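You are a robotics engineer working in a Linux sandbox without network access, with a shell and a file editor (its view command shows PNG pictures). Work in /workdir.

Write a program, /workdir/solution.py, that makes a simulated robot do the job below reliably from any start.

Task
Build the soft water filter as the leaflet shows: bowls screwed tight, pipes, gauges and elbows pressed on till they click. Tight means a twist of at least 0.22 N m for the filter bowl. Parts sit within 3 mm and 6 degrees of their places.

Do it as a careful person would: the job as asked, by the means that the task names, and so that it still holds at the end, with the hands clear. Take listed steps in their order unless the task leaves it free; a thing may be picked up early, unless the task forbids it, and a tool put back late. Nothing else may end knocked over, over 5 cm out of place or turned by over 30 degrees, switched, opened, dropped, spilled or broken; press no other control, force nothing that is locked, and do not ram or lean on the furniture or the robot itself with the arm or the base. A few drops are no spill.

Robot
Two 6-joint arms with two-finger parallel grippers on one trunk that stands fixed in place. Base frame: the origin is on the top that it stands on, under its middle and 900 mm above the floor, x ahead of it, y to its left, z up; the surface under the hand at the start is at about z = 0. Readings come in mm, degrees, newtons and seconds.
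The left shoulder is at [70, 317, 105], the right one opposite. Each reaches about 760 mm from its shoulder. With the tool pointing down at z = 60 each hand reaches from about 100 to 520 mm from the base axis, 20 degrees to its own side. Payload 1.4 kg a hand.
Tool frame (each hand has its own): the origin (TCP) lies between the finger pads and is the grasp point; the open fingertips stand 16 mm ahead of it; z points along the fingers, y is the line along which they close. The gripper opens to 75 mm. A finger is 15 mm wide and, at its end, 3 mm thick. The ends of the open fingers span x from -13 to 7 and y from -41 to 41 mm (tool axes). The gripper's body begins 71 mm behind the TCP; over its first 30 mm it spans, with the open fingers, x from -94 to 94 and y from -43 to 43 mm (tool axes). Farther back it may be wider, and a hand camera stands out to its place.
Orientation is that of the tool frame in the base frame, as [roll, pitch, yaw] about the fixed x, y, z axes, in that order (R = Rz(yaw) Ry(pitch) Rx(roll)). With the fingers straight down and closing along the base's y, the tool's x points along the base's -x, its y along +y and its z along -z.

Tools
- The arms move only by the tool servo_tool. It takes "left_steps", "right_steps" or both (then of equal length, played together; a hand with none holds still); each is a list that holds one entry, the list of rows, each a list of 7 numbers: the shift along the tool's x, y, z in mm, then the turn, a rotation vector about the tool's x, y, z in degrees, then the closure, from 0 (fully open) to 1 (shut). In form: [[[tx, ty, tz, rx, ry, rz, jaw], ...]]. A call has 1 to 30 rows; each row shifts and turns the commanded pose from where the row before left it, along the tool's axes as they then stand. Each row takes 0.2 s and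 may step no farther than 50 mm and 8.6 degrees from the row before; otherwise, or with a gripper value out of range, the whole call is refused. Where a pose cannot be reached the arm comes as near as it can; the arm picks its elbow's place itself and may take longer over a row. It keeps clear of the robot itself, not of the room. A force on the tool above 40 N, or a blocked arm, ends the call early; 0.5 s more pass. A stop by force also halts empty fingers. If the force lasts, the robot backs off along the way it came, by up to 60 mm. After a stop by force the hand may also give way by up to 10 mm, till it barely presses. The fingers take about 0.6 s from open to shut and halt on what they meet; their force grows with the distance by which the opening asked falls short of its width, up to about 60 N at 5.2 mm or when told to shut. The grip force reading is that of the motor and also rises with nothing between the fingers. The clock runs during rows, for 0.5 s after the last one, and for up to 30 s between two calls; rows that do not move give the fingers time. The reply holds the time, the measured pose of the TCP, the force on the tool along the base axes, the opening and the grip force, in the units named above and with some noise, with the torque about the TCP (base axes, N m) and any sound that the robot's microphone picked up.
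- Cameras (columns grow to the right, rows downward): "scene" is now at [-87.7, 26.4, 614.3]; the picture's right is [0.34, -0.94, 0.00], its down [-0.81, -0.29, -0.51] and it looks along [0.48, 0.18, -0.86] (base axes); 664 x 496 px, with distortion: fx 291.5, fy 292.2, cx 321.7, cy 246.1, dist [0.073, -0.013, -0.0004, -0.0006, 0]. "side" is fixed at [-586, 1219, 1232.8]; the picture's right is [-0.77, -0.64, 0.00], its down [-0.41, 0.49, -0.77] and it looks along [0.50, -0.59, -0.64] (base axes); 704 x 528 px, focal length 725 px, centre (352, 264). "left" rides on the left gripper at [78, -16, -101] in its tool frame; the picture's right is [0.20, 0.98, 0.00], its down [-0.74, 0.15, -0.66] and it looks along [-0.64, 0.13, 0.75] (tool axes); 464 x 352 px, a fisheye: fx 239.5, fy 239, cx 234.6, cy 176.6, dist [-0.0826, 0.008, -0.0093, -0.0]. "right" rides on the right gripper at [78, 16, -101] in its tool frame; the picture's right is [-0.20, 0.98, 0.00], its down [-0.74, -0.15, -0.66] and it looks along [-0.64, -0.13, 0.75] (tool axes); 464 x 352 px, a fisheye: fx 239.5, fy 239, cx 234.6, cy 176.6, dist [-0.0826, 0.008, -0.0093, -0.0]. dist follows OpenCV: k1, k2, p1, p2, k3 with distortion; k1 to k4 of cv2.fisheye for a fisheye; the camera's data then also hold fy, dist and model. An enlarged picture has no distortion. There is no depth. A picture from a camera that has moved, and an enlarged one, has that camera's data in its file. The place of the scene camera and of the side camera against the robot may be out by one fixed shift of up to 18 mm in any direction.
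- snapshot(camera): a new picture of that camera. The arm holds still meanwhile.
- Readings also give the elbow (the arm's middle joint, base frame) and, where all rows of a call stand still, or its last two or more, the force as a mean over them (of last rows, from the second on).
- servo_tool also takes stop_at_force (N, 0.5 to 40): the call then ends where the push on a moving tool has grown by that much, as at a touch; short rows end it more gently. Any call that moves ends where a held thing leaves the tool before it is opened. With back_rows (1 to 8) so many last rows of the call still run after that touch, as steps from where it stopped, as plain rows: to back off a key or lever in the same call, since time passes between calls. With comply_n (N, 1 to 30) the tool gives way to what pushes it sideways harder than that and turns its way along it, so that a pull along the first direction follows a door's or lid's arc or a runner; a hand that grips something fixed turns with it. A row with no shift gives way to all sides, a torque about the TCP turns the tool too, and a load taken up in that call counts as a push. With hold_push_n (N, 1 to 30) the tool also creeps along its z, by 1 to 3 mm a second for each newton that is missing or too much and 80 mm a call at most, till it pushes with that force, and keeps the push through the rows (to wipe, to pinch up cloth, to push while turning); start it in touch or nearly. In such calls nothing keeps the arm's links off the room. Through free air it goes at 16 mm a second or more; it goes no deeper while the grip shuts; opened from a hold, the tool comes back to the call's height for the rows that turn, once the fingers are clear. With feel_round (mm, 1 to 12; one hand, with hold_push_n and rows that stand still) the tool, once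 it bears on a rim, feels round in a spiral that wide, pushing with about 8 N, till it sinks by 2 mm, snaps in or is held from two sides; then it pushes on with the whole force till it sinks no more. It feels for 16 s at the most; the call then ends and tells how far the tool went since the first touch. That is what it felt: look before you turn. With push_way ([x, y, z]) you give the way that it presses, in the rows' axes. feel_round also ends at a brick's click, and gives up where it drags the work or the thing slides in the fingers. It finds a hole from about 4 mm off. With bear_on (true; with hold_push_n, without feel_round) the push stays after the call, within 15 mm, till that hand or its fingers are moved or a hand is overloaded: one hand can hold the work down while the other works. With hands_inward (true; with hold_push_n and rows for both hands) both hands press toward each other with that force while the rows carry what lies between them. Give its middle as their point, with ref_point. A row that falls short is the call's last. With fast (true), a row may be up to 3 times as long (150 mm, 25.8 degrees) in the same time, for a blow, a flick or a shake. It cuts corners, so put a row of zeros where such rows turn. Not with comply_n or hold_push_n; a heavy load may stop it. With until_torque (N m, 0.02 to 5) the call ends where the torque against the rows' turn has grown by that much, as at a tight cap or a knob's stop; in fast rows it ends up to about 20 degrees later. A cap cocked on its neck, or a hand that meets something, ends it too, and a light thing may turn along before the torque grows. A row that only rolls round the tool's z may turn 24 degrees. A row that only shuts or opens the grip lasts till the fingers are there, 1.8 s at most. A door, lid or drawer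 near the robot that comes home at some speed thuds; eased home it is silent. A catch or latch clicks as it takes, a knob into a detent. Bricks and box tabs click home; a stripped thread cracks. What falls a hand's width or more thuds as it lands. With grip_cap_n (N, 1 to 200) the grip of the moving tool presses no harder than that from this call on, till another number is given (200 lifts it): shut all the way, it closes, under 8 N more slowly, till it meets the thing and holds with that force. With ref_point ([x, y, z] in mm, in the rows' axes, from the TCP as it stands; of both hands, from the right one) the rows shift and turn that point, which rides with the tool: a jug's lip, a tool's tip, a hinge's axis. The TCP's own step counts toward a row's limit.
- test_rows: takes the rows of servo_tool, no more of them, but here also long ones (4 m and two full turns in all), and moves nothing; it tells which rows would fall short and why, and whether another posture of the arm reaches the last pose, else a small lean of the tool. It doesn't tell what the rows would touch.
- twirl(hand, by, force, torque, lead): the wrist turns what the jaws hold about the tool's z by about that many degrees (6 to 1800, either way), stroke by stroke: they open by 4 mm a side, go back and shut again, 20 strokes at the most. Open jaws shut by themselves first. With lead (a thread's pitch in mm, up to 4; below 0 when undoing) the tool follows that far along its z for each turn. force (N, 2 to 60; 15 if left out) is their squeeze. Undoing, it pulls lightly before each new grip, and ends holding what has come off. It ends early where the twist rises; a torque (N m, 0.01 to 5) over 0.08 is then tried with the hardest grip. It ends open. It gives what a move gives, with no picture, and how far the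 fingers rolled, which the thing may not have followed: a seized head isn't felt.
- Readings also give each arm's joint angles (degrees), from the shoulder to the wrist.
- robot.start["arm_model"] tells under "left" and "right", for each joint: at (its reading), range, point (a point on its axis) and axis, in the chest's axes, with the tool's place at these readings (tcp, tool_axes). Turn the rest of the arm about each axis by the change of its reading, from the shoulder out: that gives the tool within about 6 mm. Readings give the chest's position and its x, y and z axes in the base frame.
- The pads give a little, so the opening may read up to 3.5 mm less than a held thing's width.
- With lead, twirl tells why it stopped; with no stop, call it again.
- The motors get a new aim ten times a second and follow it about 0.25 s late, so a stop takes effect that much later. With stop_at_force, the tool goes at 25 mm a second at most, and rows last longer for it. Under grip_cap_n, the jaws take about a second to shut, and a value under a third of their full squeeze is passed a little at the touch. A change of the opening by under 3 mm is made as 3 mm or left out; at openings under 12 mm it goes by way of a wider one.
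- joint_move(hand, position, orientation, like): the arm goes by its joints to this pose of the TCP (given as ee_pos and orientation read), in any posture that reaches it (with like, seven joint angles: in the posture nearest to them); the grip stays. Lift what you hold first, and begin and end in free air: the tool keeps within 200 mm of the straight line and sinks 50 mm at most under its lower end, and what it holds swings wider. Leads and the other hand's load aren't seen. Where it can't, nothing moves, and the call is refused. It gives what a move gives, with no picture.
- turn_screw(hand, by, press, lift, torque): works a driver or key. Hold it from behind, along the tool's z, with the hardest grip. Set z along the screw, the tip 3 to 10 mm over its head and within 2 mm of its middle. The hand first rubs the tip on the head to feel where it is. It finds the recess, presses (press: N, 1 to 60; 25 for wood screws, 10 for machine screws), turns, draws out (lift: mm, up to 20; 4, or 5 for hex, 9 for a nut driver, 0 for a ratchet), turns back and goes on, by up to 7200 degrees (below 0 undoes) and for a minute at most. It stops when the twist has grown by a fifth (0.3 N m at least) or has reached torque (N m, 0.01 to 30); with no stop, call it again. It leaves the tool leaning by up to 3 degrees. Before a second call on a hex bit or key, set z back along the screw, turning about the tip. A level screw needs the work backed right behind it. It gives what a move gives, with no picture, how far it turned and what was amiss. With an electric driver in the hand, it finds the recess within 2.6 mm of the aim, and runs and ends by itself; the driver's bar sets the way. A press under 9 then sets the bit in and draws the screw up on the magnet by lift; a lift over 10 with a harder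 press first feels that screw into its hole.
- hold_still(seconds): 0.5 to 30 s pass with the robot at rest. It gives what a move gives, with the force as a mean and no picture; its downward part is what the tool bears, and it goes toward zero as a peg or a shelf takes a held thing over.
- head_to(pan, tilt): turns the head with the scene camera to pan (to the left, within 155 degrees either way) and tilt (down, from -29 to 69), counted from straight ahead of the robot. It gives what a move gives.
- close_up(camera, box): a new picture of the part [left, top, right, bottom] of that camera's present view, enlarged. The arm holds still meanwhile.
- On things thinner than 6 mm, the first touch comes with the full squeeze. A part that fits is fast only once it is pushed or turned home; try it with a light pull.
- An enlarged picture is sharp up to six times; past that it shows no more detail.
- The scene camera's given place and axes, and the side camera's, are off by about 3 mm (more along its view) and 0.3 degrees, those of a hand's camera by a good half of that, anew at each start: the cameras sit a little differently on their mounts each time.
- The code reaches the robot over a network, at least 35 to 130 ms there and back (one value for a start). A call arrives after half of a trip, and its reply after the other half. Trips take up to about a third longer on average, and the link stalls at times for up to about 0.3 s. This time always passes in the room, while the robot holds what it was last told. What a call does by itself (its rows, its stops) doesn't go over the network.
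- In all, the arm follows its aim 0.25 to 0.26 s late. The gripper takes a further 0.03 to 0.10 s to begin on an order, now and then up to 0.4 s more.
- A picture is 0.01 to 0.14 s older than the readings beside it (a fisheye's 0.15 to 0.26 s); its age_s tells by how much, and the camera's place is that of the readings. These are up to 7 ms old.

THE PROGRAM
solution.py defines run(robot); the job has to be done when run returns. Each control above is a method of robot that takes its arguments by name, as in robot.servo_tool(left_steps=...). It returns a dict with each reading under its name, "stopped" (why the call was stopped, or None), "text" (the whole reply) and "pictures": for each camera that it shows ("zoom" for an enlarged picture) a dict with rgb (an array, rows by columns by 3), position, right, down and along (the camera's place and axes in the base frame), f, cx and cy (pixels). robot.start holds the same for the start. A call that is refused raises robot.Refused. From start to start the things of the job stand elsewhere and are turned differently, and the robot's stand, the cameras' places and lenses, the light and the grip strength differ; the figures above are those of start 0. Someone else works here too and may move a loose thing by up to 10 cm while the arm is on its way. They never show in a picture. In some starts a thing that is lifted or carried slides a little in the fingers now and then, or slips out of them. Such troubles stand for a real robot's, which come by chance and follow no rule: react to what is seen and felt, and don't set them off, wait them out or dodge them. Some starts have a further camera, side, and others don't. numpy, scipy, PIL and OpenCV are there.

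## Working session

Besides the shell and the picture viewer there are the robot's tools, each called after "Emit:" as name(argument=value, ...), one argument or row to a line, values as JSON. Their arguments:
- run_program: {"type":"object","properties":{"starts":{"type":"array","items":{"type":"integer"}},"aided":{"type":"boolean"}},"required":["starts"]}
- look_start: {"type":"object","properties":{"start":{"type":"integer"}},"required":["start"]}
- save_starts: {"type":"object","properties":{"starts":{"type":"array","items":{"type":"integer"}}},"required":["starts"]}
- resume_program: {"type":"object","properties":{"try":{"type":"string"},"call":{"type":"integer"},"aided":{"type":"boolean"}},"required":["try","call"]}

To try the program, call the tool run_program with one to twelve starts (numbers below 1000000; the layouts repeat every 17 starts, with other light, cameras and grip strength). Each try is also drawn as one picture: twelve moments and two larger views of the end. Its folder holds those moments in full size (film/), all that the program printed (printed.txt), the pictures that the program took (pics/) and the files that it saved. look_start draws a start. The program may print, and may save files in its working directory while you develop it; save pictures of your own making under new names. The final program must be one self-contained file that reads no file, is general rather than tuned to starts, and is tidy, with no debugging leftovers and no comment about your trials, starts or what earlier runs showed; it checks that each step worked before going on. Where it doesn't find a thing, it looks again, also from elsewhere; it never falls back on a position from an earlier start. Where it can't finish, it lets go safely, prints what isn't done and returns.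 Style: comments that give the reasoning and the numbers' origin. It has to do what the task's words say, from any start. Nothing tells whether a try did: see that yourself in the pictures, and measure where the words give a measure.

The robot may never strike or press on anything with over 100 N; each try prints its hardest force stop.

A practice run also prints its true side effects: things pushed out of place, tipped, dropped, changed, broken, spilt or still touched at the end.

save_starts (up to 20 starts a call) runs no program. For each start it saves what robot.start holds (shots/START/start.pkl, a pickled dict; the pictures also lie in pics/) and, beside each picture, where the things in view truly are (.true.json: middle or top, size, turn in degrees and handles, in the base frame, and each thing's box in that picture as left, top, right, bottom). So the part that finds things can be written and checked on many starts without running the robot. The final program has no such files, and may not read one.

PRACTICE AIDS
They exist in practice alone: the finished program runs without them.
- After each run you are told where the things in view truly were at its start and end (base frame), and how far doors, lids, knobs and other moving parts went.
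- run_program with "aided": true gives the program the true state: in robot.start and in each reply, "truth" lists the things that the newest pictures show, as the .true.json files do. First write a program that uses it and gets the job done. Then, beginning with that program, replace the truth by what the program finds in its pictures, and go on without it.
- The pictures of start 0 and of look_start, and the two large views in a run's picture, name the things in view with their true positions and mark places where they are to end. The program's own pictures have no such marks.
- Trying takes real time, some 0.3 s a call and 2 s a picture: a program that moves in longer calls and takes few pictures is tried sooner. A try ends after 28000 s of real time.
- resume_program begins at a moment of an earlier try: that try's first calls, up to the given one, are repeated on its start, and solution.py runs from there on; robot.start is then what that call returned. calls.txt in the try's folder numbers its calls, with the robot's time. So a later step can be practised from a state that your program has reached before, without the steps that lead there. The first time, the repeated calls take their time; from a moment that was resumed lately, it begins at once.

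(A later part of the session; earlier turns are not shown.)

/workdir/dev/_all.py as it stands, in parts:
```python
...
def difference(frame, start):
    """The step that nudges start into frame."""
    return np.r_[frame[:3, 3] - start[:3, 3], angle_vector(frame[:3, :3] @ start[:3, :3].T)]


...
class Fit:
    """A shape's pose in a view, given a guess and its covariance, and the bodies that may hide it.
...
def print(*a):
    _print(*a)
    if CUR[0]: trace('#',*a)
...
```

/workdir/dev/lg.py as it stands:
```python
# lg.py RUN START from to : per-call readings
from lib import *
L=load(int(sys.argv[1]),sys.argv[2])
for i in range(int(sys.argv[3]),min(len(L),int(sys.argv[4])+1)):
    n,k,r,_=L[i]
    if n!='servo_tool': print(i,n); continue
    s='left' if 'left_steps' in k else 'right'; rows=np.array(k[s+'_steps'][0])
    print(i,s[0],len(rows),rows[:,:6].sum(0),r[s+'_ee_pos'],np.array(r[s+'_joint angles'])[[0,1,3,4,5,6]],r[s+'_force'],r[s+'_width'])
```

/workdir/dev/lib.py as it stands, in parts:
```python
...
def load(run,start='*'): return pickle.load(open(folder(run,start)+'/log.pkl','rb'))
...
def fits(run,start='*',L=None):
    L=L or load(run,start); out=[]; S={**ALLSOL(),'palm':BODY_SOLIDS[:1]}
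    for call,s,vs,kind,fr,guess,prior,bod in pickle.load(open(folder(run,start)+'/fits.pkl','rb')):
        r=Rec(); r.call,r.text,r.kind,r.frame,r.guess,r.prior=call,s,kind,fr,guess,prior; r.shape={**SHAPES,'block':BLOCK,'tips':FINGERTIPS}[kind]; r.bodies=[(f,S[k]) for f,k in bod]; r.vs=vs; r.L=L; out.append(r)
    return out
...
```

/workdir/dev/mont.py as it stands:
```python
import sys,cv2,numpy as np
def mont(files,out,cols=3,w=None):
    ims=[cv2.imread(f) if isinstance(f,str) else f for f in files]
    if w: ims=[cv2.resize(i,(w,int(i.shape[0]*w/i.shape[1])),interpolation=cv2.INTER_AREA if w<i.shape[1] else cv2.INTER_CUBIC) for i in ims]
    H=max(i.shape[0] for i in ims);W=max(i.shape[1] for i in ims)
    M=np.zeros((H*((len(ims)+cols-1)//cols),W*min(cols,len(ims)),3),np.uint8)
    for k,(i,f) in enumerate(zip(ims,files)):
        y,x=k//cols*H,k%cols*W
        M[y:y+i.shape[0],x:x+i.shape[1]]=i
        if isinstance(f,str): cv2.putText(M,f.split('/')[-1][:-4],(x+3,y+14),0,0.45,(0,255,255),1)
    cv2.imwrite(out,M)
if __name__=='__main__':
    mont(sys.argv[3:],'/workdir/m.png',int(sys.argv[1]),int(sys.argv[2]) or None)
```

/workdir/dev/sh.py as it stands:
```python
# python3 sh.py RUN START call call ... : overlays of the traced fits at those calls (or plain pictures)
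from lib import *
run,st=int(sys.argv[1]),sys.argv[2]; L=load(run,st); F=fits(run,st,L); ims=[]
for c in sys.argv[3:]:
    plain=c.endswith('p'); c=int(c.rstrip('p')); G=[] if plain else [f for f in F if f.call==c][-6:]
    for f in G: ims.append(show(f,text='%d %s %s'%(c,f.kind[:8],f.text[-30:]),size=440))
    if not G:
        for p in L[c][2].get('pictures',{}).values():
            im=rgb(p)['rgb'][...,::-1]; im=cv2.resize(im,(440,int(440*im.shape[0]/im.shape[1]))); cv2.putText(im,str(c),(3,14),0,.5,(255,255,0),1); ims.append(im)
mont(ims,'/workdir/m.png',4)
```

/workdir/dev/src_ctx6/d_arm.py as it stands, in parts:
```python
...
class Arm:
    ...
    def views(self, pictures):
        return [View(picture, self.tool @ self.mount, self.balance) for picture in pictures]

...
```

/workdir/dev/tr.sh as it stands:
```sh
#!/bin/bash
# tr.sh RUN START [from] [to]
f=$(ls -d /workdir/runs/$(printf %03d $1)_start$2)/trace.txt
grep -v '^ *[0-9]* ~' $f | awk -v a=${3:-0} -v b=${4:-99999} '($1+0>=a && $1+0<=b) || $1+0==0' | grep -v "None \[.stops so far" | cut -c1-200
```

```bash
cd /workdir/dev; ./tr.sh 40 0 232 275; python3 lg.py 40 0 236 256 | cut -c1-200; echo; ./tr.sh 40 6 371 470; echo; ./tr.sh 40 11 630 682
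```

```text
 234  # INTRUDER bowl [-61.   9.   0.] by bowl blind
 235  SEAT resin bowl left [399.6 409.5  13.2] pitch 38 yaw 0.92 -29.0 cost 1.1 0.05 0.15
 238    other? [ 2.3  1.1 -0.2  0.5  0.1 -0. ] s0.59 c0.73 v1.00 q0.47 n86 0.59
 238    inspect bowl [ 2.4  1.1 -0.2  0.4  0.  -0. ] [402.  410.5  13. ] s0.59 c0.72 v1.00 q0.47 n87
 239    foreign 216 56
 243    other? [-0.1  1.2 -0.3  0.4  0.   0. ] s0.55 c0.67 v1.00 q0.42 n81 0.56
 243    inspect bowl [ 0.1  1.1 -0.4  0.3 -0.1  0. ] [402.1 411.   12.7] s0.56 c0.68 v1.00 q0.44 n83
 248    gripped 54.0 59.9
 249    slid? bowl [-0.8  1.6  0.5  0.7  0.4 -0.7] s0.47 c0.53 v0.84 q0.32 n58 0.49
 249    held bowl [-0.6  1.6  0.5  0.7  0.1 -0.1] [48.4  0.7 69.6] s0.49 c0.53 v0.82 q0.33 n59
 249  # resin bowl: the bowl does not show in the fingers
 250    gripped 54.0 60.3
 253    slid? bowl [ 1.1  1.   0.  -0.2 -2.  -0.9] s0.73 c0.70 v0.88 q0.57 n94 0.75
 253    held bowl [ 0.2  1.1  0.3  0.  -0.3 -0.1] [48.4  0.2 69.8] s0.75 c0.72 v0.82 q0.61 n90
 253    offset [-2.5  3.  14.8]
 259    slid? bowl [ 1.  -0.  -0.2 -0.2 -1.9 -0.4] s0.79 c0.70 v0.88 q0.63 n102 0.78
 259    held bowl [-0.  -0.   0.1 -0.1 -0.   0. ] [48.3  0.1 69.8] s0.78 c0.73 v0.82 q0.64 n94
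 259    offset [-0.   0.1  0.5]
 260    entered 70.0 61.8 [0.9, -0.6, -0.4]
 261    lowered 10.7 [-0.5 -0.5 10.1] [1.2, -1.0, -0.3]
 262    slid? bowl [ 0.   0.2 -0.1  0.2  0.  -0.1] s0.82 c0.62 v0.82 q0.60 n98 0.82
 262    held bowl [ 0.   0.2 -0.1  0.2 -0.  -0. ] [48.4  0.3 69.8] s0.82 c0.62 v0.82 q0.60 n98
 263    block left [ 0.3 -1.4  0.3 -0.2 -0.1 -0.2] s0.97 c0.98 v0.14 q0.28 n68
 263    offset [-1.2  1.4 -0.9]
 267    slid? bowl [ 0.5  0.  -0.1  0.  -0.3 -0.2] s0.78 c0.62 v0.82 q0.57 n93 0.78
 267    held bowl [ 0.5  0.  -0.1 -0.  -0.3 -0. ] [48.1  0.6 70.1] s0.78 c0.62 v0.82 q0.57 n94
 268    block left [ 0.4 -0.2  0.  -0.1 -0.   0. ] s0.95 c0.99 v0.13 q0.25 n60
 268    offset [-0.1 -0.1 -1.1]
 272    block left [-0.1 -0.2 -0.3  0.   0.  -0.1] s0.96 c0.99 v0.06 q0.11 n27
 273    review [0.  0.6 7.7] 0.30 0.00 s0.85 c0.68 v0.98 q0.66 n123
 274    block left [ 0.1 -0.  -0.  -0.   0.  -0. ] s0.96 c0.98 v0.06 q0.11 n27
 275    review [0.  0.6 7.7] 0.24 -0.00 s0.85 c0.67 v0.97 q0.65 n121
236 l 17 [-83.8 -66.  110.3  15.  -24.9  32.6] [402.3, 404.1, 135.0] [-20.6  -5.1 112.4  36.1  77.9 -15.9] [1.7, 0.5, 0.1] 67.0
237 l 4 [0. 0. 0. 0. 0. 0.] [401.6, 403.2, 133.9] [-20.6  -5.1 112.7  36.   77.5 -16. ] [0.9, 0.4, 0.2] 72.0
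238 close_up
239 snapshot
240 l 3 [ 3.7  1.4  8.  -0.3  0.7 -0.6] [403.7, 403.7, 130.8] [-20.6  -4.8 113.2  34.9  77.5 -15.9] [0.4, -0.2, 0.0] 72.0
241 l 4 [ 6.4 -0.4  8.   0.1  0.  -0.1] [404.8, 402.9, 120.0] [-20.5  -4.4 115.3  32.4  77.5 -15.9] [0.3, 0.6, 0.6] 72.0
242 l 3 [ 0.   1.1 -3.7 -0.1 -0.  -0.3] [404.3, 403.4, 119.7] [-20.6  -4.4 115.4  32.4  77.6 -15.6] [-0.4, 0.3, 0.5] 72.0
243 close_up
244 l 3 [4.  0.8 7.6 0.2 0.1 0.6] [403.4, 403.6, 114.2] [-20.6  -4.3 116.4  31.4  77.6 -15.7] [-0.2, -0.1, 0.7] 72.0
245 l 4 [ 6.1 -0.4  7.9  0.1 -0.   0.1] [403.5, 404.0, 105.2] [-20.7  -3.7 117.9  29.6  77.5 -15.9] [-0.4, -0.7, 0.4] 72.0
246 l 4 [ 6.5 -0.3  8.  -0.2  0.  -0.3] [403.5, 403.3, 93.8] [-20.6  -3.4 120.3  26.7  77.6 -15.9] [-0.3, -0.3, 0.6] 72.0
247 l 3 [-4.6  1.1 -3.7 -0.1 -1.   0.1] [403.3, 403.9, 94.0] [-20.7  -3.4 120.2  26.8  77.6 -15.9] [0.3, 0.6, -0.5] 72.0
248 l 4 [0. 0. 0. 0. 0. 0.] [403.3, 404.6, 94.2] [-20.8  -3.4 120.3  26.6  77.5 -15.9] [0.1, 0.1, 0.2] 54.0
249 close_up
250 l 4 [0. 0. 0. 0. 0. 0.] [403.2, 404.5, 94.1] [-20.8  -3.4 120.3  26.6  77.5 -15.9] [0.5, 0.0, 0.6] 54.0
251 l 5 [-22.5   0.2 -26.8  -0.3  -0.3   0.2] [401.9, 403.6, 120.7] [-20.7  -4.4 114.8  33.6  77.6 -15.9] [0.3, -0.5, -1.6] 54.0
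252 l 26 [ -48.7 -309.9  -76.    19.3    0.7   22.8] [328.6, 101.3, 217.1] [37.9 -8.3 96.2 55.1 94.7  7.1] [0.3, -0.4, 0.0] 54.0
253 close_up
254 l 4 [10.8 -0.4 15.6  0.5  0.1 -0.5] [329.5, 100.8, 198.8] [ 37.8  -9.  101.   51.1  94.5   7.1] [1.0, -0.8, 0.6] 54.0
255 l 3 [-6.6 -2.1 -3.7  0.3 -1.1 -0.1] [329.2, 99.9, 200.3] [ 37.9  -9.2 101.   50.9  94.5   7.3] [0.3, 0.4, -0.4] 54.0
256 l 3 [ 0.2  0.8  3.2 -0.1  0.5 -0.2] [330.0, 99.9, 200.4] [ 37.7  -9.2 101.   50.8  94.5   7.6] [-0.8, 1.5, -1.7] 54.0

 371  # INTRUDER gauge [23. 47.  0.] by link pipe blind
 372  SEAT first link pipe left [246.4 409.2  10. ] pitch 30 yaw 0.15 0.04 cost 0.52 0.13 2.0
 375    block left [ 0.  -0.2  0.1 -0.  -0.1  0. ] s0.97 c0.92 v0.44 q0.81 n185
 376    inspect link pipe [-0.1  0.5  0.7  0.1 -0.2 -0.3] [246.3 409.7  10.7] s0.99 c0.67 v1.00 q0.76 n177
 377    foreign 21 0
 381    inspect link pipe [-0.3  0.4 -0.   0.  -0.2  0.2] [246.1 410.   10.6] s0.97 c0.62 v1.00 q0.71 n174
 383  # first link pipe: something is in the left hand's way
 386    confirm gauge [ 3.2 -2.8  0.1  0.1  0.1 -0. ] s0.15 c0.58 v1.00 q0.10 n17
 388    confirm link pipe [-0.5 -0.9  0.1  0.2  0.  -0.1] s0.92 c0.65 v1.00 q0.69 n164
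 390    confirm inlet elbow [ 0.9 -4.3 -0.7  0.4  0.1 -0.2] s0.95 c0.83 v1.00 q0.84 n127
 393    found gauge [272.1 455.2  29.6] 0 -2.8 13.5 0.74
 393  SEAT free spot left [276.4 455.1  12.1] pitch 15 yaw 41.3 30.0 cost 0.01 0.00 0.00
 396    inspect gauge [-8.3 -0.4 -1.  -0.1 13.8  0. ] [268.1 454.7  11. ] s0.90 c0.85 v0.89 q0.81 n121
 396  # first link pipe: the gauge lies otherwise than planned for
 399    confirm link pipe [-0.6 -0.3 -0.1  0.3  0.1 -0.2] s0.90 c0.64 v1.00 q0.67 n161
 401    confirm inlet elbow [ 0.6 -4.4 -0.8  0.4  0.1 -0.1] s0.95 c0.83 v1.00 q0.84 n126
 403    confirm gauge [ 3.2  4.  -2.8  6.9 -6.9 -0.3] s0.44 c0.82 v1.00 q0.38 n51
 406    found gauge [271.1 456.6  29.6] 0 -1.3 13.7 0.71
 406  SEAT free spot left [275.3 456.4  12.1] pitch 15 yaw 42.9 30.0 cost 0.01 0.00 0.00
 409    other? [-4.3  1.5 -2.3  6.1  9.  -0. ] s0.59 c0.75 v0.89 q0.49 n75 0.59
 409    inspect gauge [-4.3  1.6 -2.3  6.3  9.1  0. ] [271.  458.    9.8] s0.59 c0.75 v0.89 q0.49 n75
 409  # first link pipe: the gauge lies otherwise than planned for
 412    confirm link pipe [-0.4 -0.7 -0.3  0.3  0.1 -0.2] s0.89 c0.62 v1.00 q0.66 n160
 414    confirm inlet elbow [ 0.7 -4.6 -1.1  0.3  0.1 -0.2] s0.96 c0.81 v1.00 q0.83 n128
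 416    confirm gauge [-7.5  1.5 -8.1 -2.7 15.4  4.1] s0.25 c0.84 v1.00 q0.22 n33
 419    found gauge [270.5 457.3  29. ] 0 3.3 12.1 0.81
 419  SEAT free spot left [274.2 457.7  11.4] pitch 15 yaw 32.8 30.0 cost 0.01 0.00 0.00
 422    block left [-0.7 -0.2 -0.2 -0.   0.1  0. ] s1.00 c0.88 v0.05 q0.10 n24
 423    inspect gauge [-5.4 -2.6 -0.3 -1.6 12.2  0. ] [268.8 455.1  11.2] s0.93 c0.86 v0.90 q0.84 n129
 423  # first link pipe: the gauge lies otherwise than planned for
 426    confirm link pipe [-0.6 -0.5 -0.1  0.3  0.1 -0.1] s0.89 c0.64 v1.00 q0.67 n159
 428    confirm inlet elbow [ 1.1 -4.3 -1.1  0.3  0.1 -0.2] s0.95 c0.81 v1.00 q0.83 n127
 430    confirm gauge [ 3.9  1.1 -0.8  3.3 -8.8  0.1] s0.39 c0.86 v1.00 q0.35 n45
 433    found gauge [271.  457.1  29.6] 0 -1.4 13.5 0.71
 433  SEAT free spot left [246.  410.   10.6] pitch 38 yaw 0.01 15.0 cost 1.1 5.4 0.03
 436    block left [ 0.3  0.6  0.1 -0.1 -0.1  0.1] s0.94 c0.94 v0.45 q0.80 n175
 437    inspect link pipe [ 0.  -0.2  0.2  0.1 -0.2  0. ] [246.  409.8  10.8] s0.99 c0.68 v1.00 q0.77 n178
 441    inspect link pipe [ 0.4 -0.5  0.1  0.2 -0.1 -0.1] [246.4 409.3  10.9] s0.98 c0.65 v1.00 q0.74 n176
 445    gripped 49.0 57.8
 446    held link pipe [0.6 0.7 0.2 0.2 0.4 0.2] [13.7 -0.  25.6] s0.96 c0.43 v0.81 q0.58 n140
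 449    held link pipe [-0.  -0.  -0.  -0.   0.2 -0. ] [13.8 -0.  25.6] s0.98 c0.70 v0.81 q0.77 n143
 453  SEAT first link pipe left [360.  426.7  10.4] pitch 30 yaw 15.1 0.04 cost 0.52 0.03 2.0
 456    inspect link pipe [-0.2 -0.6 -0.1  0.3 -0.2 -0.3] [359.8 426.1  10.2] s0.98 c0.79 v1.00 q0.84 n175
 457    foreign 0 0
 461    inspect link pipe [-0.3  1.   0.2  0.2 -0.2  0.1] [359.5 427.   10.4] s0.99 c0.75 v1.00 q0.81 n178
 465    gripped 49.0 58.2
 466    held link pipe [-0.1 -0.1  0.1  0.   0.4 -0. ] [10.6  0.1 26.5] s0.97 c0.70 v0.79 q0.77 n138
 469    held link pipe [-0.6 -0.2  0.2 -0.1 -0.  -0.3] [11.1 -0.1 26. ] s0.91 c0.92 v0.79 q0.86 n130
 470    block left [-0.1  0.1 -0.1  0.2  0.   0.2] s0.98 c0.93 v0.78 q0.93 n353
 470    offset [ 0.2  0.3 17.9]

 633  # INTRUDER inlet elbow [-36.  35.   0.] by gauge blind
 634  SEAT outlet gauge left [342.2 487.5  11.8] pitch 38 yaw 45.2 45.0 cost 1.1 0.00 0.89
 637    inspect gauge [ 1.  -2.   0.8  0.1  0.2 -0. ] [343.2 485.5  12.6] s0.95 c0.96 v1.00 q0.92 n147
 637  # outlet gauge: the gauge lies otherwise than planned for
 640    confirm inlet elbow [-1.4  4.1  0.3  0.1  0.  -3.3] s0.15 c0.01 v1.00 q0.05 n20
 642    confirm gauge [ 1.2 -0.2  0.6  0.2  0.1  0.1] s0.91 c0.98 v1.00 q0.90 n106
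 647    found inlet elbow [305.8 525.3  30.2] 0 -45.0 0.00 0.96
 647  SEAT outlet gauge left [343.  485.4  12.1] pitch 38 yaw 76.2 45.0 cost 1.1 0.15 0.89
 650    inspect gauge [-0.1  0.3  0.3  0.   0.2 -0. ] [342.9 485.7  12.4] s0.91 c0.87 v1.00 q0.83 n142
 654    inspect gauge [ 0.3  0.4  0.3  0.8 -0.   0. ] [343.3 486.   12.6] s0.97 c0.87 v1.00 q0.89 n152
 658    gripped 32.1 60.3
 659    held gauge [ 0.9  1.3 -0.5  0.8 -0.2  0. ] [17.3 -0.1 33. ] s0.97 c0.84 v0.78 q0.86 n122
 663    held gauge [ 0.1  0.2 -0.1  0.1  0.1 -0. ] [17.2 -0.1 33.2] s0.94 c0.74 v0.78 q0.77 n120
 664    block left [-1.   0.4 -0.   0.1  0.1 -0.2] s0.98 c0.89 v0.28 q0.51 n122
 664    offset [-0.7 -0.8 17. ]
 668    held gauge [-0.3 -0.1  0.1  0.1  0.1 -0. ] [17.3  0.1 32.9] s0.97 c0.79 v0.79 q0.83 n124
 669    block left [-0.4  0.5  0.2  0.1  0.  -0.1] s0.98 c0.95 v0.21 q0.40 n90
 669    offset [-0.8 -0.3 -0.3]
 670    entered 13.6 5.1 [0.5, -0.1, 1.3]
 671    lowered 0 [ 0.5 -0.7  0.7] [-0.1, -0.5, 2.3]
 672    pressed 8 [-0.5 -1.  -0.9] [-0.6, 0.1, 7.7] 32.1
 673    pressed 12 [-1.  -1.8 -1.4] [-0.8, 1.4, 10.1] 32.1
 674    pressed 16 [-1.2 -1.8 -2.1] [0.0, -1.2, 14.8] 32.1
 675    pressed 20 [-1.2 -2.4 -2.5] [0.2, -0.3, 17.9] 32.1
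 676     ! servo_tool None ['heard: snap']
 676    pressed 24 [-1.4 -3.2 -3.6] [-0.9, -0.7, 19.3] 32.1
 680    block left [-0.2  0.8  0.7  0.1  0.1  0. ] s0.95 c0.86 v0.17 q0.30 n73
 681    review [-0.7 -0.7  0.6] 0.17 0.00 s0.97 c0.88 v1.00 q0.89 n150
 682    checkpoint inlet elbow 682
 682  SEAT inlet elbow left [305.8 525.3  11.8] pitch 15 yaw 45.0 90.0 cost 0.01 0.17 1.9
```

```bash
cd /workdir/dev; python3 sh.py 40 6 393 396 403 406 409 423 430 2>&1 | tail -3
```

```text
(no output)
```

View /workdir/m.png

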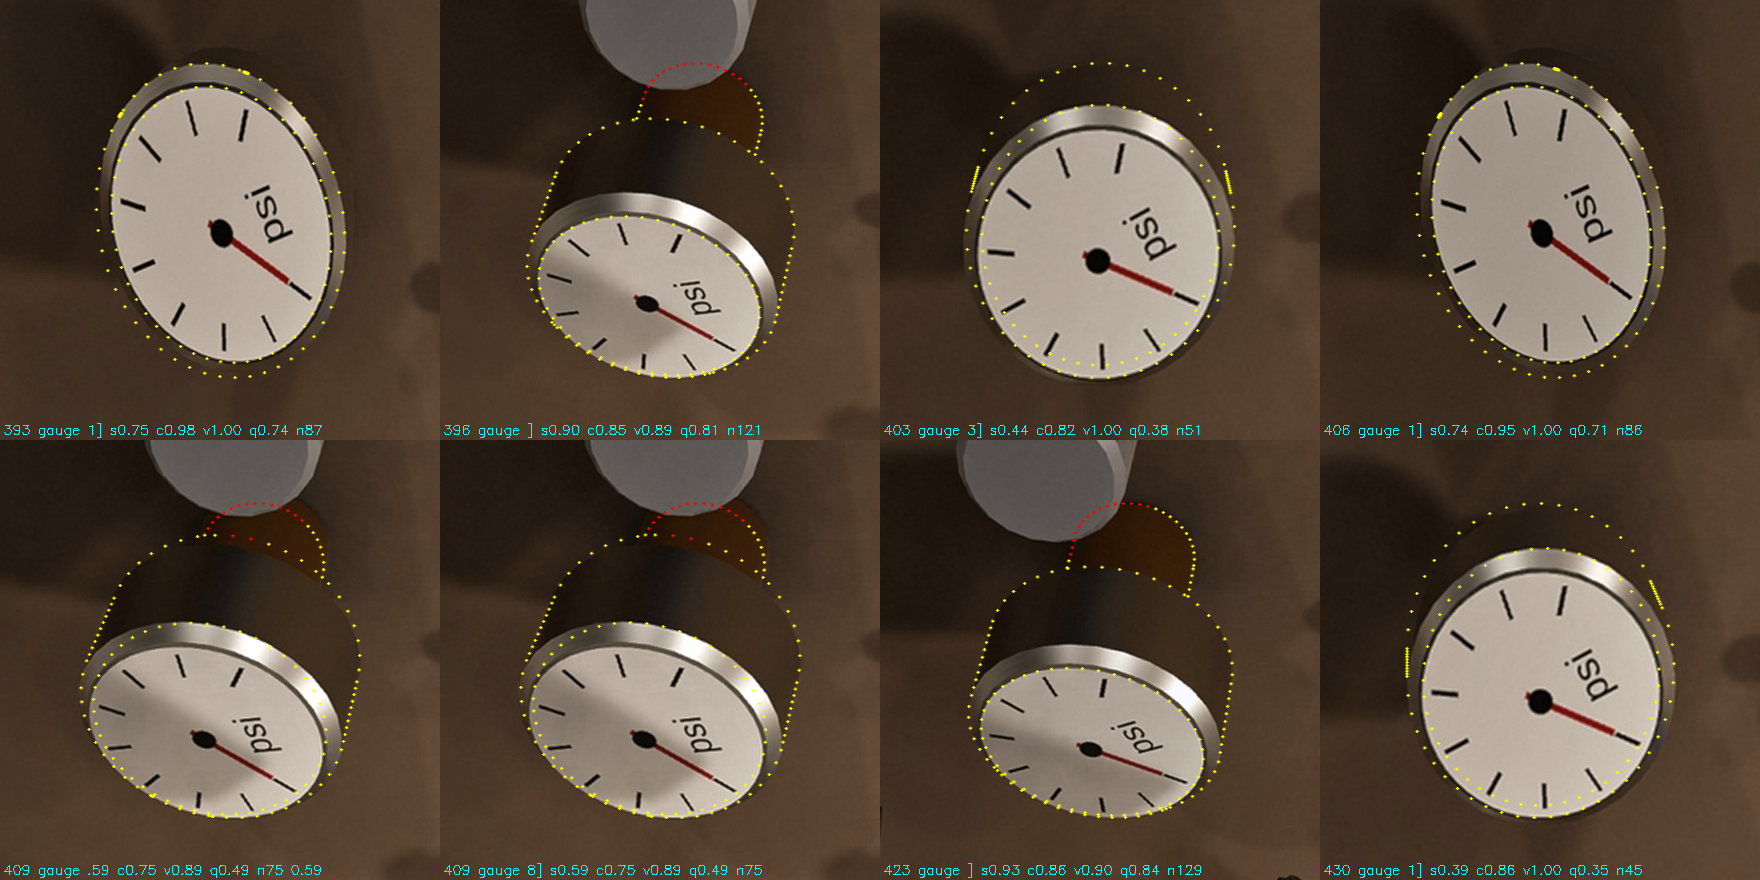

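```bash
cd /workdir/dev; cat src/c_vision.py; cat lib.py | head -80; cat sub.py; cat t32.py
```

```text
# ---------------------------------------------------------------------------
# Vision: fitting a shape's outline to pictures
# ---------------------------------------------------------------------------

# Colours once the block is balanced to grey: the middle and half the range of log(R/G),
# the same of log(B/G), and the least and the most brightness (0 to 255).
COLOURS = {
    "red": (1.0, 0.3, -0.3, 0.2, 25, 255),
    "orange": (0.53, 0.15, -0.76, 0.28, 45, 255),
    "brass": (0.38, 0.2, -0.6, 0.35, 20, 255),
    "green": (-0.7, 0.35, -0.64, 0.25, 25, 255),
    "blue": (-0.52, 0.35, 0.57, 0.2, 35, 255),
    "navy": (-0.33, 0.22, 0.33, 0.15, 12, 110),
    "glass": (0, 0.2, 0, 0.25, 30, 190),
    "white": (0.02, 0.07, -0.03, 0.09, 110, 255),
    "grey": (0, 0.05, 0.02, 0.07, 40, 160),
    "black": (0.02, 0.12, -0.01, 0.12, 0, 45),
    "board": (0.2, 0.13, -0.22, 0.17, 15, 170),
    "steel": (0.12, 0.2, -0.15, 0.25, 35, 255),
}


def likeness(rgb, colour):
    """How well pixels match a colour, from 0 to 1."""
    red, red_range, blue, blue_range, least, most = COLOURS[colour]
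    logs = np.log(np.maximum(rgb, 0) + 8)  # the 8 calms the noise of dark pixels
    level = np.log(np.maximum(rgb, 0).mean(-1) + 8)
    dim = np.maximum(np.log(least + 8) - level, level - np.log(most + 8)).clip(min=0)
    off = (((logs[..., 0] - logs[..., 1] - red) / red_range) ** 2
           + ((logs[..., 2] - logs[..., 1] - blue) / blue_range) ** 2 + (dim / 0.15) ** 2)
    return 1 / (1 + (off / 2) ** 2)


def sample(image, pixels):
    """Reads an image at a two-dimensional array of pixel positions."""
    pixels = pixels.astype(np.float32)
    return cv2.remap(image, pixels[..., 0], pixels[..., 1], cv2.INTER_LINEAR,
                     borderMode=cv2.BORDER_REPLICATE)


def camera_pose(picture):
    """The camera's pose as the robot reports it (its axes come rounded)."""
    left, _, right = np.linalg.svd(np.array([picture[k] for k in ("right", "down", "along")]).T)
    return pose(picture["position"], left @ right)


class View:
    """A picture together with the best estimate of its camera's pose."""

    def __init__(self, picture, frame, balance=1.0):
        self.picture, self.frame, self.balance = picture, frame, balance
        self.image = cv2.GaussianBlur((picture["rgb"] * balance).astype(np.float32), (0, 0), 0.8)
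        self.size = np.array(self.image.shape[1::-1])

    def project(self, points):
        data = self.picture
        x, y, z = np.moveaxis(apply(inverse(self.frame), points), -1, 0)
        if data.get("model") == "fisheye":
            radius = np.hypot(x, y) + 1e-9
            angle = np.arctan2(radius, z).clip(max=1.35)  # the polynomial folds back further out
            scale = angle * np.polyval([*data["dist"][::-1], 1], angle ** 2) / radius
            x, y = x * scale, y * scale
        else:
            x, y = x / np.maximum(z, 1), y / np.maximum(z, 1)
            if "dist" in data:
                k1, k2, p1, p2, k3 = data["dist"]
                square = np.minimum(x * x + y * y, 3)
                scale = 1 + square * (k1 + square * (k2 + square * k3))
                x, y = (x * scale + 2 * p1 * x * y + p2 * (square + 2 * x * x),
                        y * scale + 2 * p2 * x * y + p1 * (square + 2 * y * y))
        pixels = np.stack([data["f"] * x + data["cx"], data.get("fy", data["f"]) * y + data["cy"]], -1)
        return pixels - 0.5  # the camera's data count from the first pixel's corner

    def shows(self, points, border=4):
        pixels = self.project(points)
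        ahead = unit(points - self.frame[:3, 3]) @ self.frame[:3, 2]
        # The fisheye's image circle ends 60 degrees off its axis.
        return ((pixels > border) & (pixels < self.size - border)).all(-1) & (ahead > 0.52)


def hidden(eye, points, bodies, margin=1.5):
    """Which points lie behind any of the (pose, solids) pairs."""
    result = np.zeros(len(points), bool)
    for frame, solids in bodies:
        back = np.linalg.inv(frame)
        local_eye, local = apply(back, eye), apply(back, points)
        for solid in solids:
            result |= solid.hides(local_eye, local, margin)
    return result


class Outline:
    """A shape's visible edge samples in one view, and how they move with its pose."""

    def __init__(self, view, frame, rows):
        rows = rows[view.shows(apply(frame, rows[:, :3]))]
        self.view, self.rows, self.colours = view, rows, rows[:, 9].astype(int)
        points = apply(frame, rows[:, :3])
        self.pixels = view.project(points)
        slope = np.stack([view.project(points + 0.1 * axis) - self.pixels for axis in np.eye(3)], -1) * 10
        along = np.einsum("nij,nj->ni", slope, rows[:, 3:6] @ frame[:3, :3].T)
        outward = np.einsum("nij,nj->ni", slope, rows[:, 6:9] @ frame[:3, :3].T)
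        normals = unit(along[:, ::-1] * (-1, 1))
        self.normals = normals * np.sign((normals * outward).sum(1, keepdims=True))
        self.scale = np.linalg.norm(slope, axis=(1, 2)) / np.sqrt(2)  # pixels per mm
        self.motion = np.concatenate([slope, np.cross((points - frame[:3, 3])[:, None], slope) * RAD], -1)

    def match(self, rgb):
        """The likeness of readings (one row a sample) to each sample's own colour."""
        result = np.zeros(rgb.shape[:-1])
        for number in np.unique(self.colours):
            chosen = self.colours == number
            result[chosen] = likeness(rgb[chosen], list(COLOURS)[number])
        return result

    def rough_step(self, covariance):
        """The step within the covariance that best lays the outline over edges of its colours.

        Each sample scores a grid of shifts once; thousands of poses then cost one look-up each.
        """
        view, half = self.view, 16
        drift = np.sqrt(np.einsum("nij,jk,nik->n", self.motion, covariance, self.motion) / 2)
        cell = max(1.0, 3 * np.median(drift) / half)
        image = cv2.GaussianBlur(view.image, (0, 0), 0.6 * cell)
        grid = np.stack(np.meshgrid(*[np.arange(-half, half + 1)] * 2, indexing="ij"), -1).reshape(-1, 2)
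        keep = slice(None, None, len(self.pixels) // 250 + 1)
        part = self.subset(keep)
        places = part.pixels[:, None] + cell * grid
        across = max(2, 1.5 * cell) * part.normals[:, None]
        inner, outer = sample(image, places - across), sample(image, places + across)
        contrast = np.linalg.norm(inner - outer, axis=-1)
        inside, outside = part.match(inner), part.match(outer)
        scores = contrast / (contrast + 25) * (0.3 + 0.7 * inside) + 0.5 * (inside - outside)
        root, random = np.linalg.cholesky(covariance), np.random.default_rng(0)
        motion = part.motion @ root / cell
        tries, rows = random.normal(0, 1.3, (3000, 6)), np.arange(len(scores))
        for width in (0.5, 0.3, 0.2, 0.1, 0.05):
            cells = np.rint(np.tensordot(tries, motion, (1, 2))).astype(int).clip(-half, half) + half
            merit = scores[rows, cells[..., 0] * (2 * half + 1) + cells[..., 1]].mean(1)
            best = tries[np.argsort(0.004 * (tries ** 2).sum(1) - merit)[:15]]
            tries = np.vstack([best, np.repeat(best, 60, 0) + random.normal(0, width, (900, 6))])
        return root @ best[0]

    def subset(self, chosen):
        part = object.__new__(Outline)
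        part.__dict__ = {name: value if name == "view" else value[chosen]
                         for name, value in self.__dict__.items()}
        return part

    def nearest_edges(self, reach):
        """For each sample the best edge within reach (mm): offset (pixels), weight, colour match."""
        reach = np.maximum(reach * self.scale, 1.6)[:, None]
        half = 2 * int(reach.max() + 4)
        offsets = np.arange(-half, half + 1) / 2
        rgb = sample(self.view.image, self.pixels[:, None] + offsets[:, None] * self.normals[:, None])
        contrast = np.linalg.norm(np.roll(rgb, 2, 1) - np.roll(rgb, -2, 1), axis=-1)
        inside = np.roll(self.match(rgb), 5, 1)
        before, after = np.roll(contrast, 1, 1), np.roll(contrast, -1, 1)
        peak = (contrast >= before) & (contrast > after) & (np.abs(offsets) <= reach)
        # A contrast of 6 levels over two pixels is the least that stands out from the grain.
        merit = peak * (contrast > 6) * contrast / (contrast + 20) * (0.3 + 0.7 * inside)
        best = (np.arange(len(rgb)), (merit * np.exp(-(offsets / reach) ** 2)).argmax(1))
        bend = np.minimum(before - 2 * contrast + after, -1e-6)[best]
        offset = offsets[best[1]] + 0.5 * np.clip((before - after)[best] / (2 * bend), -0.5, 0.5)
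        return offset, np.minimum(1, 2 * merit[best]), inside[:, half]


class Fit:
    """A shape's pose in a view, given a guess and its covariance, and the bodies that may hide it.

    frame, covariance: the result. information: what the picture alone tells.
    support: the share of the visible outline that lies on edges; colour: that has its colour;
    seen: the share of the outline that is visible at all.
    """

    def __init__(self, view, shape, guess, covariance, bodies=(), rough=True):
        self.view, self.shape, self.guess, self.bodies = view, shape, guess, bodies
        self.frame, self.covariance, self.information = guess, covariance, np.zeros((6, 6))
        self.support = self.colour = self.seen = self.quality = self.count = 0
        line = self.outline()
        if not line:
            return
        if rough:
            self.frame = nudged(guess, line.rough_step(covariance))
        for reach in (3, 2, 1.2, 0.8, 0.6):
            line = self.outline()
            if not line:
                return
            offset, weight, colour = line.nearest_edges(reach)
            motion, scale = np.einsum("ni,nij->nj", line.normals, line.motion), line.scale
            # An edge is placed to 0.3 pixels, the model to 0.1 mm. Neighbours err alike, so all
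            # the samples together count as no more than 40. Blur can also swell the whole outline,
            # which would pass for nearness: that swelling is a seventh unknown.
            noise = np.hypot(0.3, 0.1 * scale)
            motion = np.c_[motion, 0.5 * noise]
            prior = np.eye(7)
            prior[:6, :6] = np.linalg.inv(covariance)
            trust = weight * min(1, 40 / len(weight)) / noise ** 2
            strayed, step = np.r_[difference(self.frame, guess), 0], np.zeros(7)
            for width in np.array([0.6, 0.4, 0.25, 0.25]) * reach:
                share = trust / (1 + ((offset - motion @ step) / np.maximum(width * scale, noise)) ** 2) ** 2
                normal = motion.T * share @ motion + prior
                step = np.linalg.solve(normal, motion.T * share @ offset - prior @ strayed)
            self.frame = nudged(self.frame, step[:6])
        self.covariance = np.linalg.inv(normal)[:6, :6]
        self.information = np.linalg.inv(self.covariance) - prior[:6, :6]
        on_edge = (weight > 0.15) & (np.abs(offset - motion @ step) < np.maximum(0.9, 0.35 * scale))
        self.support, self.colour, self.count = on_edge.mean(), colour.mean(), on_edge.sum()
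        self.quality = self.support * (0.3 + 0.7 * self.colour) * min(1, self.seen / 0.5)

    def outline(self):
        """The visible outline at the present pose, or None if it is too short to go by."""
        eye = self.view.frame[:3, 3]
        rows = self.shape.outline(apply(inverse(self.frame), eye))
        visible = rows[~hidden(eye, apply(self.frame, rows[:, :3]), self.bodies)]
        line = Outline(self.view, self.frame, visible)
        self.seen = len(line.rows) / len(rows)
        return line if len(line.rows) >= 12 else None


def best_fit(view, shape, guesses, covariance, bodies):
    """The best supported of the fits from several guesses; one that shows little counts less."""
    return max((Fit(view, shape, guess, covariance, bodies) for guess in guesses),
               key=lambda fit: fit.support * min(1, fit.count / 30))


def dial_turn(view, frame):
    """How far an upright gauge is turned from the frame. Its needle rests 129 degrees from x."""
    spokes = np.einsum("r,aj->arj", np.arange(3, 10), circle(180)) + SHAPES["gauge"].height * UP
    logs = np.log(sample(view.image, view.project(apply(frame, spokes))) + 8)
    redness = (logs[..., 0] - logs[..., 1]).mean(1)
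    # The needle stands out by some 0.3, the grain by 0.02. If it is hidden, the frame is taken to be right.
    return 2 * redness.argmax() - 129 if redness.max() > np.median(redness) + 0.08 else 0


class Ground:
    """A view laid onto level planes, so that a shape's colour can be sought everywhere at once."""

    def __init__(self, view, low, high, cell=2.0):
        self.view, self.cell, self.pixels, self.layers = view, cell, {}, {}
        self.grid = np.stack(np.meshgrid(np.arange(low[0], high[0], cell), np.arange(low[1], high[1], cell),
                                         [0], indexing="ij"), -1)[:, :, 0]
        self.image = cv2.GaussianBlur(view.image, (0, 0), 0.8)
        self.matches = {}

    def layer(self, height, colour):
        """The likeness to a colour of what is seen in line with each cell."""
        height = 3 * round(height / 3)
        if height not in self.pixels:
            points = self.grid + height * UP
            self.pixels[height] = self.view.project(points).astype(np.float32), self.view.shows(points, 1)
        if colour not in self.matches:
            self.matches[colour] = likeness(self.image, colour).astype(np.float32)
        if (height, colour) not in self.layers:
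            pixels, shown = self.pixels[height]
            self.layers[height, colour] = sample(self.matches[colour], pixels) * shown
        return self.layers[height, colour]

    def spots(self, colour, core, rests, size):
        """Poses at which a shape's core has its colour and the surroundings don't, best first.

        rests: its possible poses at x = y = 0. size: the width of the surroundings.
        """
        best, which = np.zeros(self.grid.shape[:2], np.float32), np.zeros(self.grid.shape[:2], int)
        for number, rest in enumerate(rests):
            score = sum(np.roll(self.layer(z, colour), (-round(x / self.cell), -round(y / self.cell)), (0, 1))
                        for x, y, z in apply(rest, core)) / len(core)
            score = cv2.blur(score, (3, 3)) - 0.8 * cv2.blur(score, (int(size / self.cell),) * 2)
            which[score > best] = number
            best = np.maximum(best, score)
        apart = np.ones((int(size / self.cell / 4) * 2 + 1,) * 2)
        cells = np.argwhere((best == cv2.dilate(best, apart)) & (best > 0.22))
        cells = sorted(map(tuple, cells), key=lambda cell: -best[cell])
        return [pose(self.grid[cell]) @ rests[which[cell]] for cell in cells]


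SHAPES = {
    "ring": make_ring(),
    "sediment cartridge": make_cartridge("white"),
    "carbon cartridge": make_cartridge("black"),
    "resin cartridge": make_cartridge("orange"),
    "bowl": make_bowl(),
    "link pipe": make_link(),
    "gauge": make_gauge(),
    "inlet elbow": make_elbow("blue"),
    "outlet elbow": make_elbow("green"),
}
BLOCK, FINGERTIPS = BlockShape(), Fingertips()



import glob,pickle,time,sys,json
_src=''.join(open(f).read() for f in sorted(glob.glob('/workdir/dev/src/*.py')))+open('/workdir/dev/wrap.py').read()
open('/workdir/dev/_all.py','w').write(_src)
exec(compile(_src,'/workdir/dev/_all.py','exec'))
from mont import mont
def folder(run,start='*'): return glob.glob(f'/workdir/runs/{run:03d}_start{start}')[0]
def rgb(p):
    if 'rgb' not in p: p['rgb']=cv2.imdecode(p['png'],1)
    return p
def load(run,start='*'): return pickle.load(open(folder(run,start)+'/log.pkl','rb'))
def pics(run,start='*'):
    L=load(run,start); out=[]
    for i,e in enumerate(L):
        n,k,r=e[:3]
        if 'left_ee_pos' in r: last=r
        for c,p in r.get('pictures',{}).items():
            p=rgb(dict(p)); p['cam']=k.get('camera',c); p['call']=i; p['last']=last; out.append(p)
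    return out,L
def readtool(p,h=None):
    from scipy.spatial.transform import Rotation as Rot
    h=h or p['cam']; return pose(p['last'][h+'_ee_pos'],Rot.from_euler('xyz',p['last'][h+'_orientation'],degrees=True).as_matrix())
def show(fits,vi=0,crop=True,size=460,view=None,text=None):
    fits=fits if isinstance(fits,list) else [fits]; v=view or (fits[0].views[vi] if isinstance(fits[0],Rec) else fits[0].view); im=v.picture['rgb'][...,::-1].copy(); U=[]
    for f in fits:
        eye=v.frame[:3,3]; rows=f.shape.outline(apply(inverse(f.frame),eye)); X=apply(f.frame,rows[:,:3]); hid=hidden(eye,X,f.bodies); U+=list(zip(v.project(X),hid))
    P=np.array([u for u,_ in U]); H,W=im.shape[:2]; x0=y0=0; s=size/max(H,W)
    if crop:
        lo=np.clip(P.min(0),0,[W,H]);hi=np.clip(P.max(0),0,[W,H]); c=(lo+hi)/2; r=min(max((hi-lo).max()*.7,10),max(H,W)/2); x0,y0=c-r; s=size/(2*r)
    M=np.array([[s,0,-x0*s],[0,s,-y0*s]]); im=cv2.warpAffine(im,M,(size,size if crop else int(H*s)),flags=cv2.INTER_CUBIC)
    for u,hid in U:
        if np.abs(u).max()<5000: cv2.circle(im,(int((u[0]-x0)*s*16),int((u[1]-y0)*s*16)),14,(0,0,255) if hid else (0,255,255),-1,cv2.LINE_AA,4)
    cv2.putText(im,text or str(fits[0]),(3,im.shape[0]-6),0,.45,(255,255,0),1)
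    return im
def truth(st,cam='scene'):
    d=json.load(open(glob.glob(f'/workdir/shots/{st}/**/*{cam}*.true.json',recursive=True)[0])); return d if isinstance(d,list) else d['things']
class Rec: pass
def fits(run,start='*',L=None):
    L=L or load(run,start); out=[]; S={**ALLSOL(),'palm':BODY_SOLIDS[:1]}
    for call,s,vs,kind,fr,guess,prior,bod in pickle.load(open(folder(run,start)+'/fits.pkl','rb')):
        r=Rec(); r.call,r.text,r.kind,r.frame,r.guess,r.prior=call,s,kind,fr,guess,prior; r.shape={**SHAPES,'block':BLOCK,'tips':FINGERTIPS}[kind]; r.bodies=[(f,S[k]) for f,k in bod]; r.vs=vs; r.L=L; out.append(r)
    return out
Rec.views=property(lambda r:[View(rgb(r.L[i[0]][2]['pictures'][i[1]]),f) for i,f in r.vs])
def sub(p,*pairs):
    p='/workdir/dev/'+('src/' if p[1]=='_' else '')+p; s=open(p).read()
    for a,b in zip(pairs[::2],pairs[1::2]):
        assert s.count(a)==1,(p,a,s.count(a)); s=s.replace(a,b)
    open(p,'w').write(s)
from lib import *
class Rb: pass
def ck(run,st,tag):
    R=Rb(); R.start=load(run,st)[0][2]; return restore(R,'%03d_start%d'%(run,st),tag)
def why(S,tool,g,lift=12):
    arm=S.arm; gap=S.gap(hand_solids(tool,g.width+14)); j=arm.solve(tool)
    if j is None: return 'gap%.0f noik'%gap
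    a=arm.solve(raised(tool,lift),j)
    return 'gap%.0f room%.0f foot%.1f/%s oh%.0f'%(gap,arm.room(j),arm.foot_gap(j),'%.1f'%arm.foot_gap(a) if a is not None else None,S.overhang(hand_solids(tool,g.width+14)))
if __name__=='__main__':
  for st in (34,47):
    B=ck(26,st,'first link pipe'); b=B.bench; arm=b.arms[0]; seat=b.seats[9]
    part=max(b.loose('link pipe'),key=lambda p:p.frame[1,3]); S=Space(b,arm,part); print(st,part.frame[:3,3],arm.errors[:15])
    for g in [Grip(11,8,0,p,50) for p in (-22,-15,-8,0,8,15,22,30,38)]:
        print(g.pitch,[why(S,spun(part.frame,s)@g.frame,g) for s in (0,180)],'|',[why(S,spun(b.place_of(seat),s)@g.frame,g) for s in (0,180)])
    for g in [Grip(11,8,90,p,18) for p in (-15,0,15,30)]:
        print('across',g.pitch,[why(S,spun(part.frame,s)@g.frame,g) for s in (0,180)],'|',[why(S,spun(b.place_of(seat),s)@g.frame,g) for s in (0,180)])
```

```bash
cd /workdir/dev; cat > /tmp/t70.py <<'E'
from lib import *
for st in (0,1,3,6,8,11):
    L=load(40,st); 
    for f in fits(40,st,L):
        if 'confirm' in f.text:
            v=f.views[0]; g=Fit(v,f.shape,f.guess,f.prior,f.bodies,rough=False)
            ok=lambda x:x.quality>0.4 or x.support>0.85 and x.seen>0.5
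            h=Fit(v,f.shape,f.guess,f.prior,f.bodies)
            if not (ok(g) and ok(h)): print(st,f.call,f.kind,'rough s%.2f q%.2f'%(h.support,h.quality),'fine s%.2f q%.2f'%(g.support,g.quality),difference(g.frame,f.guess).round(1))
E
PYTHONPATH=. python3 /tmp/t70.py; grep -c "free spot" ../runs/037*/trace.txt ../runs/034*/trace.txt
```

```text
../runs/037_start76/trace.txt:1
../runs/037_start77/trace.txt:1
../runs/037_start78/trace.txt:1
../runs/037_start79/trace.txt:1
../runs/037_start80/trace.txt:1
../runs/037_start81/trace.txt:1
../runs/037_start82/trace.txt:1
../runs/037_start83/trace.txt:1
../runs/037_start84/trace.txt:1
../runs/037_start85/trace.txt:1
../runs/037_start86/trace.txt:2
../runs/037_start87/trace.txt:1
../runs/034_start65/trace.txt:1
../runs/034_start66/trace.txt:1
../runs/034_start67/trace.txt:1
../runs/034_start68/trace.txt:1
../runs/034_start69/trace.txt:1
../runs/034_start70/trace.txt:1
../runs/034_start71/trace.txt:2
../runs/034_start72/trace.txt:1
../runs/034_start73/trace.txt:1
../runs/034_start75/trace.txt:1Traceback (most recent call last):
  File "/tmp/t70.py", line 1, in <module>
    from lib import *
  File "/workdir/dev/lib.py", line 4, in <module>
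    exec(compile(_src,'/workdir/dev/_all.py','exec'))
    ~~~~^^^^^^^^^^^^^^^^^^^^^^^^^^^^^^^^^^^^^^^^^^^^^
  File "/workdir/dev/_all.py", line 8, in <module>
    import cv2
ModuleNotFoundError: No module named 'cv2'
```

```bash
cd /workdir/dev; echo $PYTHONPATH; cp /tmp/t70.py t70.py; python3 t70.py; grep -h "free spot" ../runs/037*/trace.txt | head -4
```

```text
0 170 gauge rough s0.07 q0.05 fine s0.07 q0.05 [ 0.4  1.2  0.1  0.  -0.   0. ]
0 172 inlet elbow rough s0.11 q0.03 fine s0.08 q0.03 [ 0.1  1.1  0.1  0.  -0.   0. ]
0 308 bowl rough s0.22 q0.13 fine s0.09 q0.04 [-1.  -1.2 -0.2 -0.1  0.3 -0.1]
1 118 inlet elbow rough s0.13 q0.04 fine s0.10 q0.03 [-0.7  1.1  0.   0.   0.   0. ]
1 120 bowl rough s0.83 q0.68 fine s0.41 q0.29 [ 2.3  0.1 -1.1 -0.3  0.2  0.3]
1 122 bowl rough s0.86 q0.65 fine s0.34 q0.24 [ 1.7  3.4 -6.  -0.   0.7 -0.7]
1 192 bowl rough s0.09 q0.03 fine s0.03 q0.01 [ 1.6  0.4  0.3  0.  -0.  -0. ]
1 198 bowl rough s0.74 q0.63 fine s0.32 q0.27 [ 0.7 -1.7 -4.2  0.3  0.7 -1.4]
1 200 bowl rough s0.82 q0.60 fine s0.54 q0.36 [-0.3  1.6  1.4 -0.3 -0.2 -0.2]
1 347 bowl rough s0.13 q0.06 fine s0.10 q0.05 [ 1.   0.8  0.2  0.  -0.  -0. ]
1 612 gauge rough s0.11 q0.08 fine s0.04 q0.03 [ 1.  -0.2  0.  -0.  -0.  -0. ]
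6 113 sediment cartridge rough s0.10 q0.04 fine s0.03 q0.01 [ 1.1  0.8  0.1 -0.  -0.  -0. ]
6 123 inlet elbow rough s0.95 q0.79 fine s0.49 q0.34 [ 1.9 -0.4 -0.4  0.   0.1  6.3]
6 125 bowl rough s0.86 q0.58 fine s0.37 q0.25 [ 3.7  1.8 -6.3 -0.5  0.3  0.6]
6 227 bowl rough s0.86 q0.59 fine s0.27 q0.18 [ 2.4  0.6 -3.2  0.1  0.4 -0.7]
6 386 gauge rough s0.14 q0.09 fine s0.09 q0.06 [ 2.1 -1.2  0.1  0.   0.   0. ]
6 390 inlet elbow rough s0.97 q0.80 fine s0.47 q0.33 [ 2.6 -0.1 -0.4  0.   0.1  8.8]
6 401 inlet elbow rough s0.95 q0.79 fine s0.43 q0.30 [ 2.4 -0.2 -0.2 -0.1  0.1  8.9]
6 403 gauge rough s0.45 q0.38 fine s0.81 q0.74 [-0.4  0.1  0.9  0.2 -0.4 -0. ]
6 414 inlet elbow rough s0.97 q0.79 fine s0.45 q0.31 [ 2.3 -0.5 -0.3 -0.   0.2  8.3]
6 416 gauge rough s0.24 q0.21 fine s0.43 q0.37 [ 3.5  0.2 -2.2 -0.7 -6.5 -1.5]
6 428 inlet elbow rough s0.96 q0.79 fine s0.43 q0.30 [ 2.8 -0.3 -0.3 -0.1  0.1  8.7]
6 430 gauge rough s0.43 q0.37 fine s0.82 q0.75 [-0.4  0.3  0.7  0.4 -0.4 -0. ]
6 608 inlet elbow rough s0.95 q0.79 fine s0.41 q0.29 [ 3.3 -0.6 -0.5  0.1  0.1  5.3]
8 108 bowl rough s0.13 q0.06 fine s0.10 q0.04 [-0.4 -0.8  0.4 -0.1 -0.2 -0. ]
8 112 inlet elbow rough s0.93 q0.82 fine s0.48 q0.34 [ 1.  -0.1 -0.5  0.1 -0.   4.8]
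8 114 bowl rough s0.72 q0.60 fine s0.41 q0.29 [ 0.7 -1.1  3.1 -0.1 -0.3 -0.3]
8 214 gauge rough s0.18 q0.13 fine s0.14 q0.10 [ 0.8  0.9 -0.1  0.  -0.   0. ]
8 216 inlet elbow rough s0.95 q0.84 fine s0.47 q0.33 [ 1.1 -0.4 -0.2 -0.1 -0.1  4.8]
8 332 bowl rough s0.86 q0.68 fine s0.52 q0.36 [-1.3  0.7  3.5  0.2  0.2  0.5]
8 334 gauge rough s0.37 q0.34 fine s0.65 q0.63 [ 0.   0.3 -0.2  1.   0.6  0.3]
8 542 inlet elbow rough s0.95 q0.83 fine s0.52 q0.37 [ 1.5 -0.5 -0.4  0.1  0.1  4.8]
11 107 sediment cartridge rough s0.11 q0.06 fine s0.07 q0.03 [ 4.5  2.5  0.6 -0.  -0.   0. ]
11 115 inlet elbow rough s0.95 q0.82 fine s0.20 q0.12 [ 2.  -0.8 -0.2 -0.  -0.  -3.2]
11 117 bowl rough s0.82 q0.71 fine s0.17 q0.10 [ 0.9 -1.5  0.  -0.4  0.  -0. ]
11 254 gauge rough s0.07 q0.05 fine s0.07 q0.05 [ 1.5 -1.1 -0.  -0.  -0.  -0. ]
11 261 bowl rough s0.14 q0.08 fine s0.13 q0.07 [ 0.1 -0.9 -0.6 -0.   0.2 -0. ]
11 362 bowl rough s0.11 q0.05 fine s0.06 q0.02 [-0.3  0.4  0.  -0.  -0.   0. ]
11 640 inlet elbow rough s0.14 q0.04 fine s0.05 q0.02 [-0.4  0.3  0.   0.   0.   0. ]
 907  SEAT free spot left [231.5 557.9  15. ] pitch 45 yaw 89.8 29.8 cost 1.7 0.56 0.00
1024  SEAT free spot left [244.8 561.3  12.9] pitch 45 yaw -269.5 30.3 cost 1.7 0.53 0.00
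 907  SEAT free spot left [222.8 573.3  19.9] pitch 45 yaw 88.8 28.7 cost 1.7 0.69 0.00
 907  SEAT free spot left [250.8 560.9  18.8] pitch 45 yaw -269.7 30.3 cost 1.7 0.47 0.00
```

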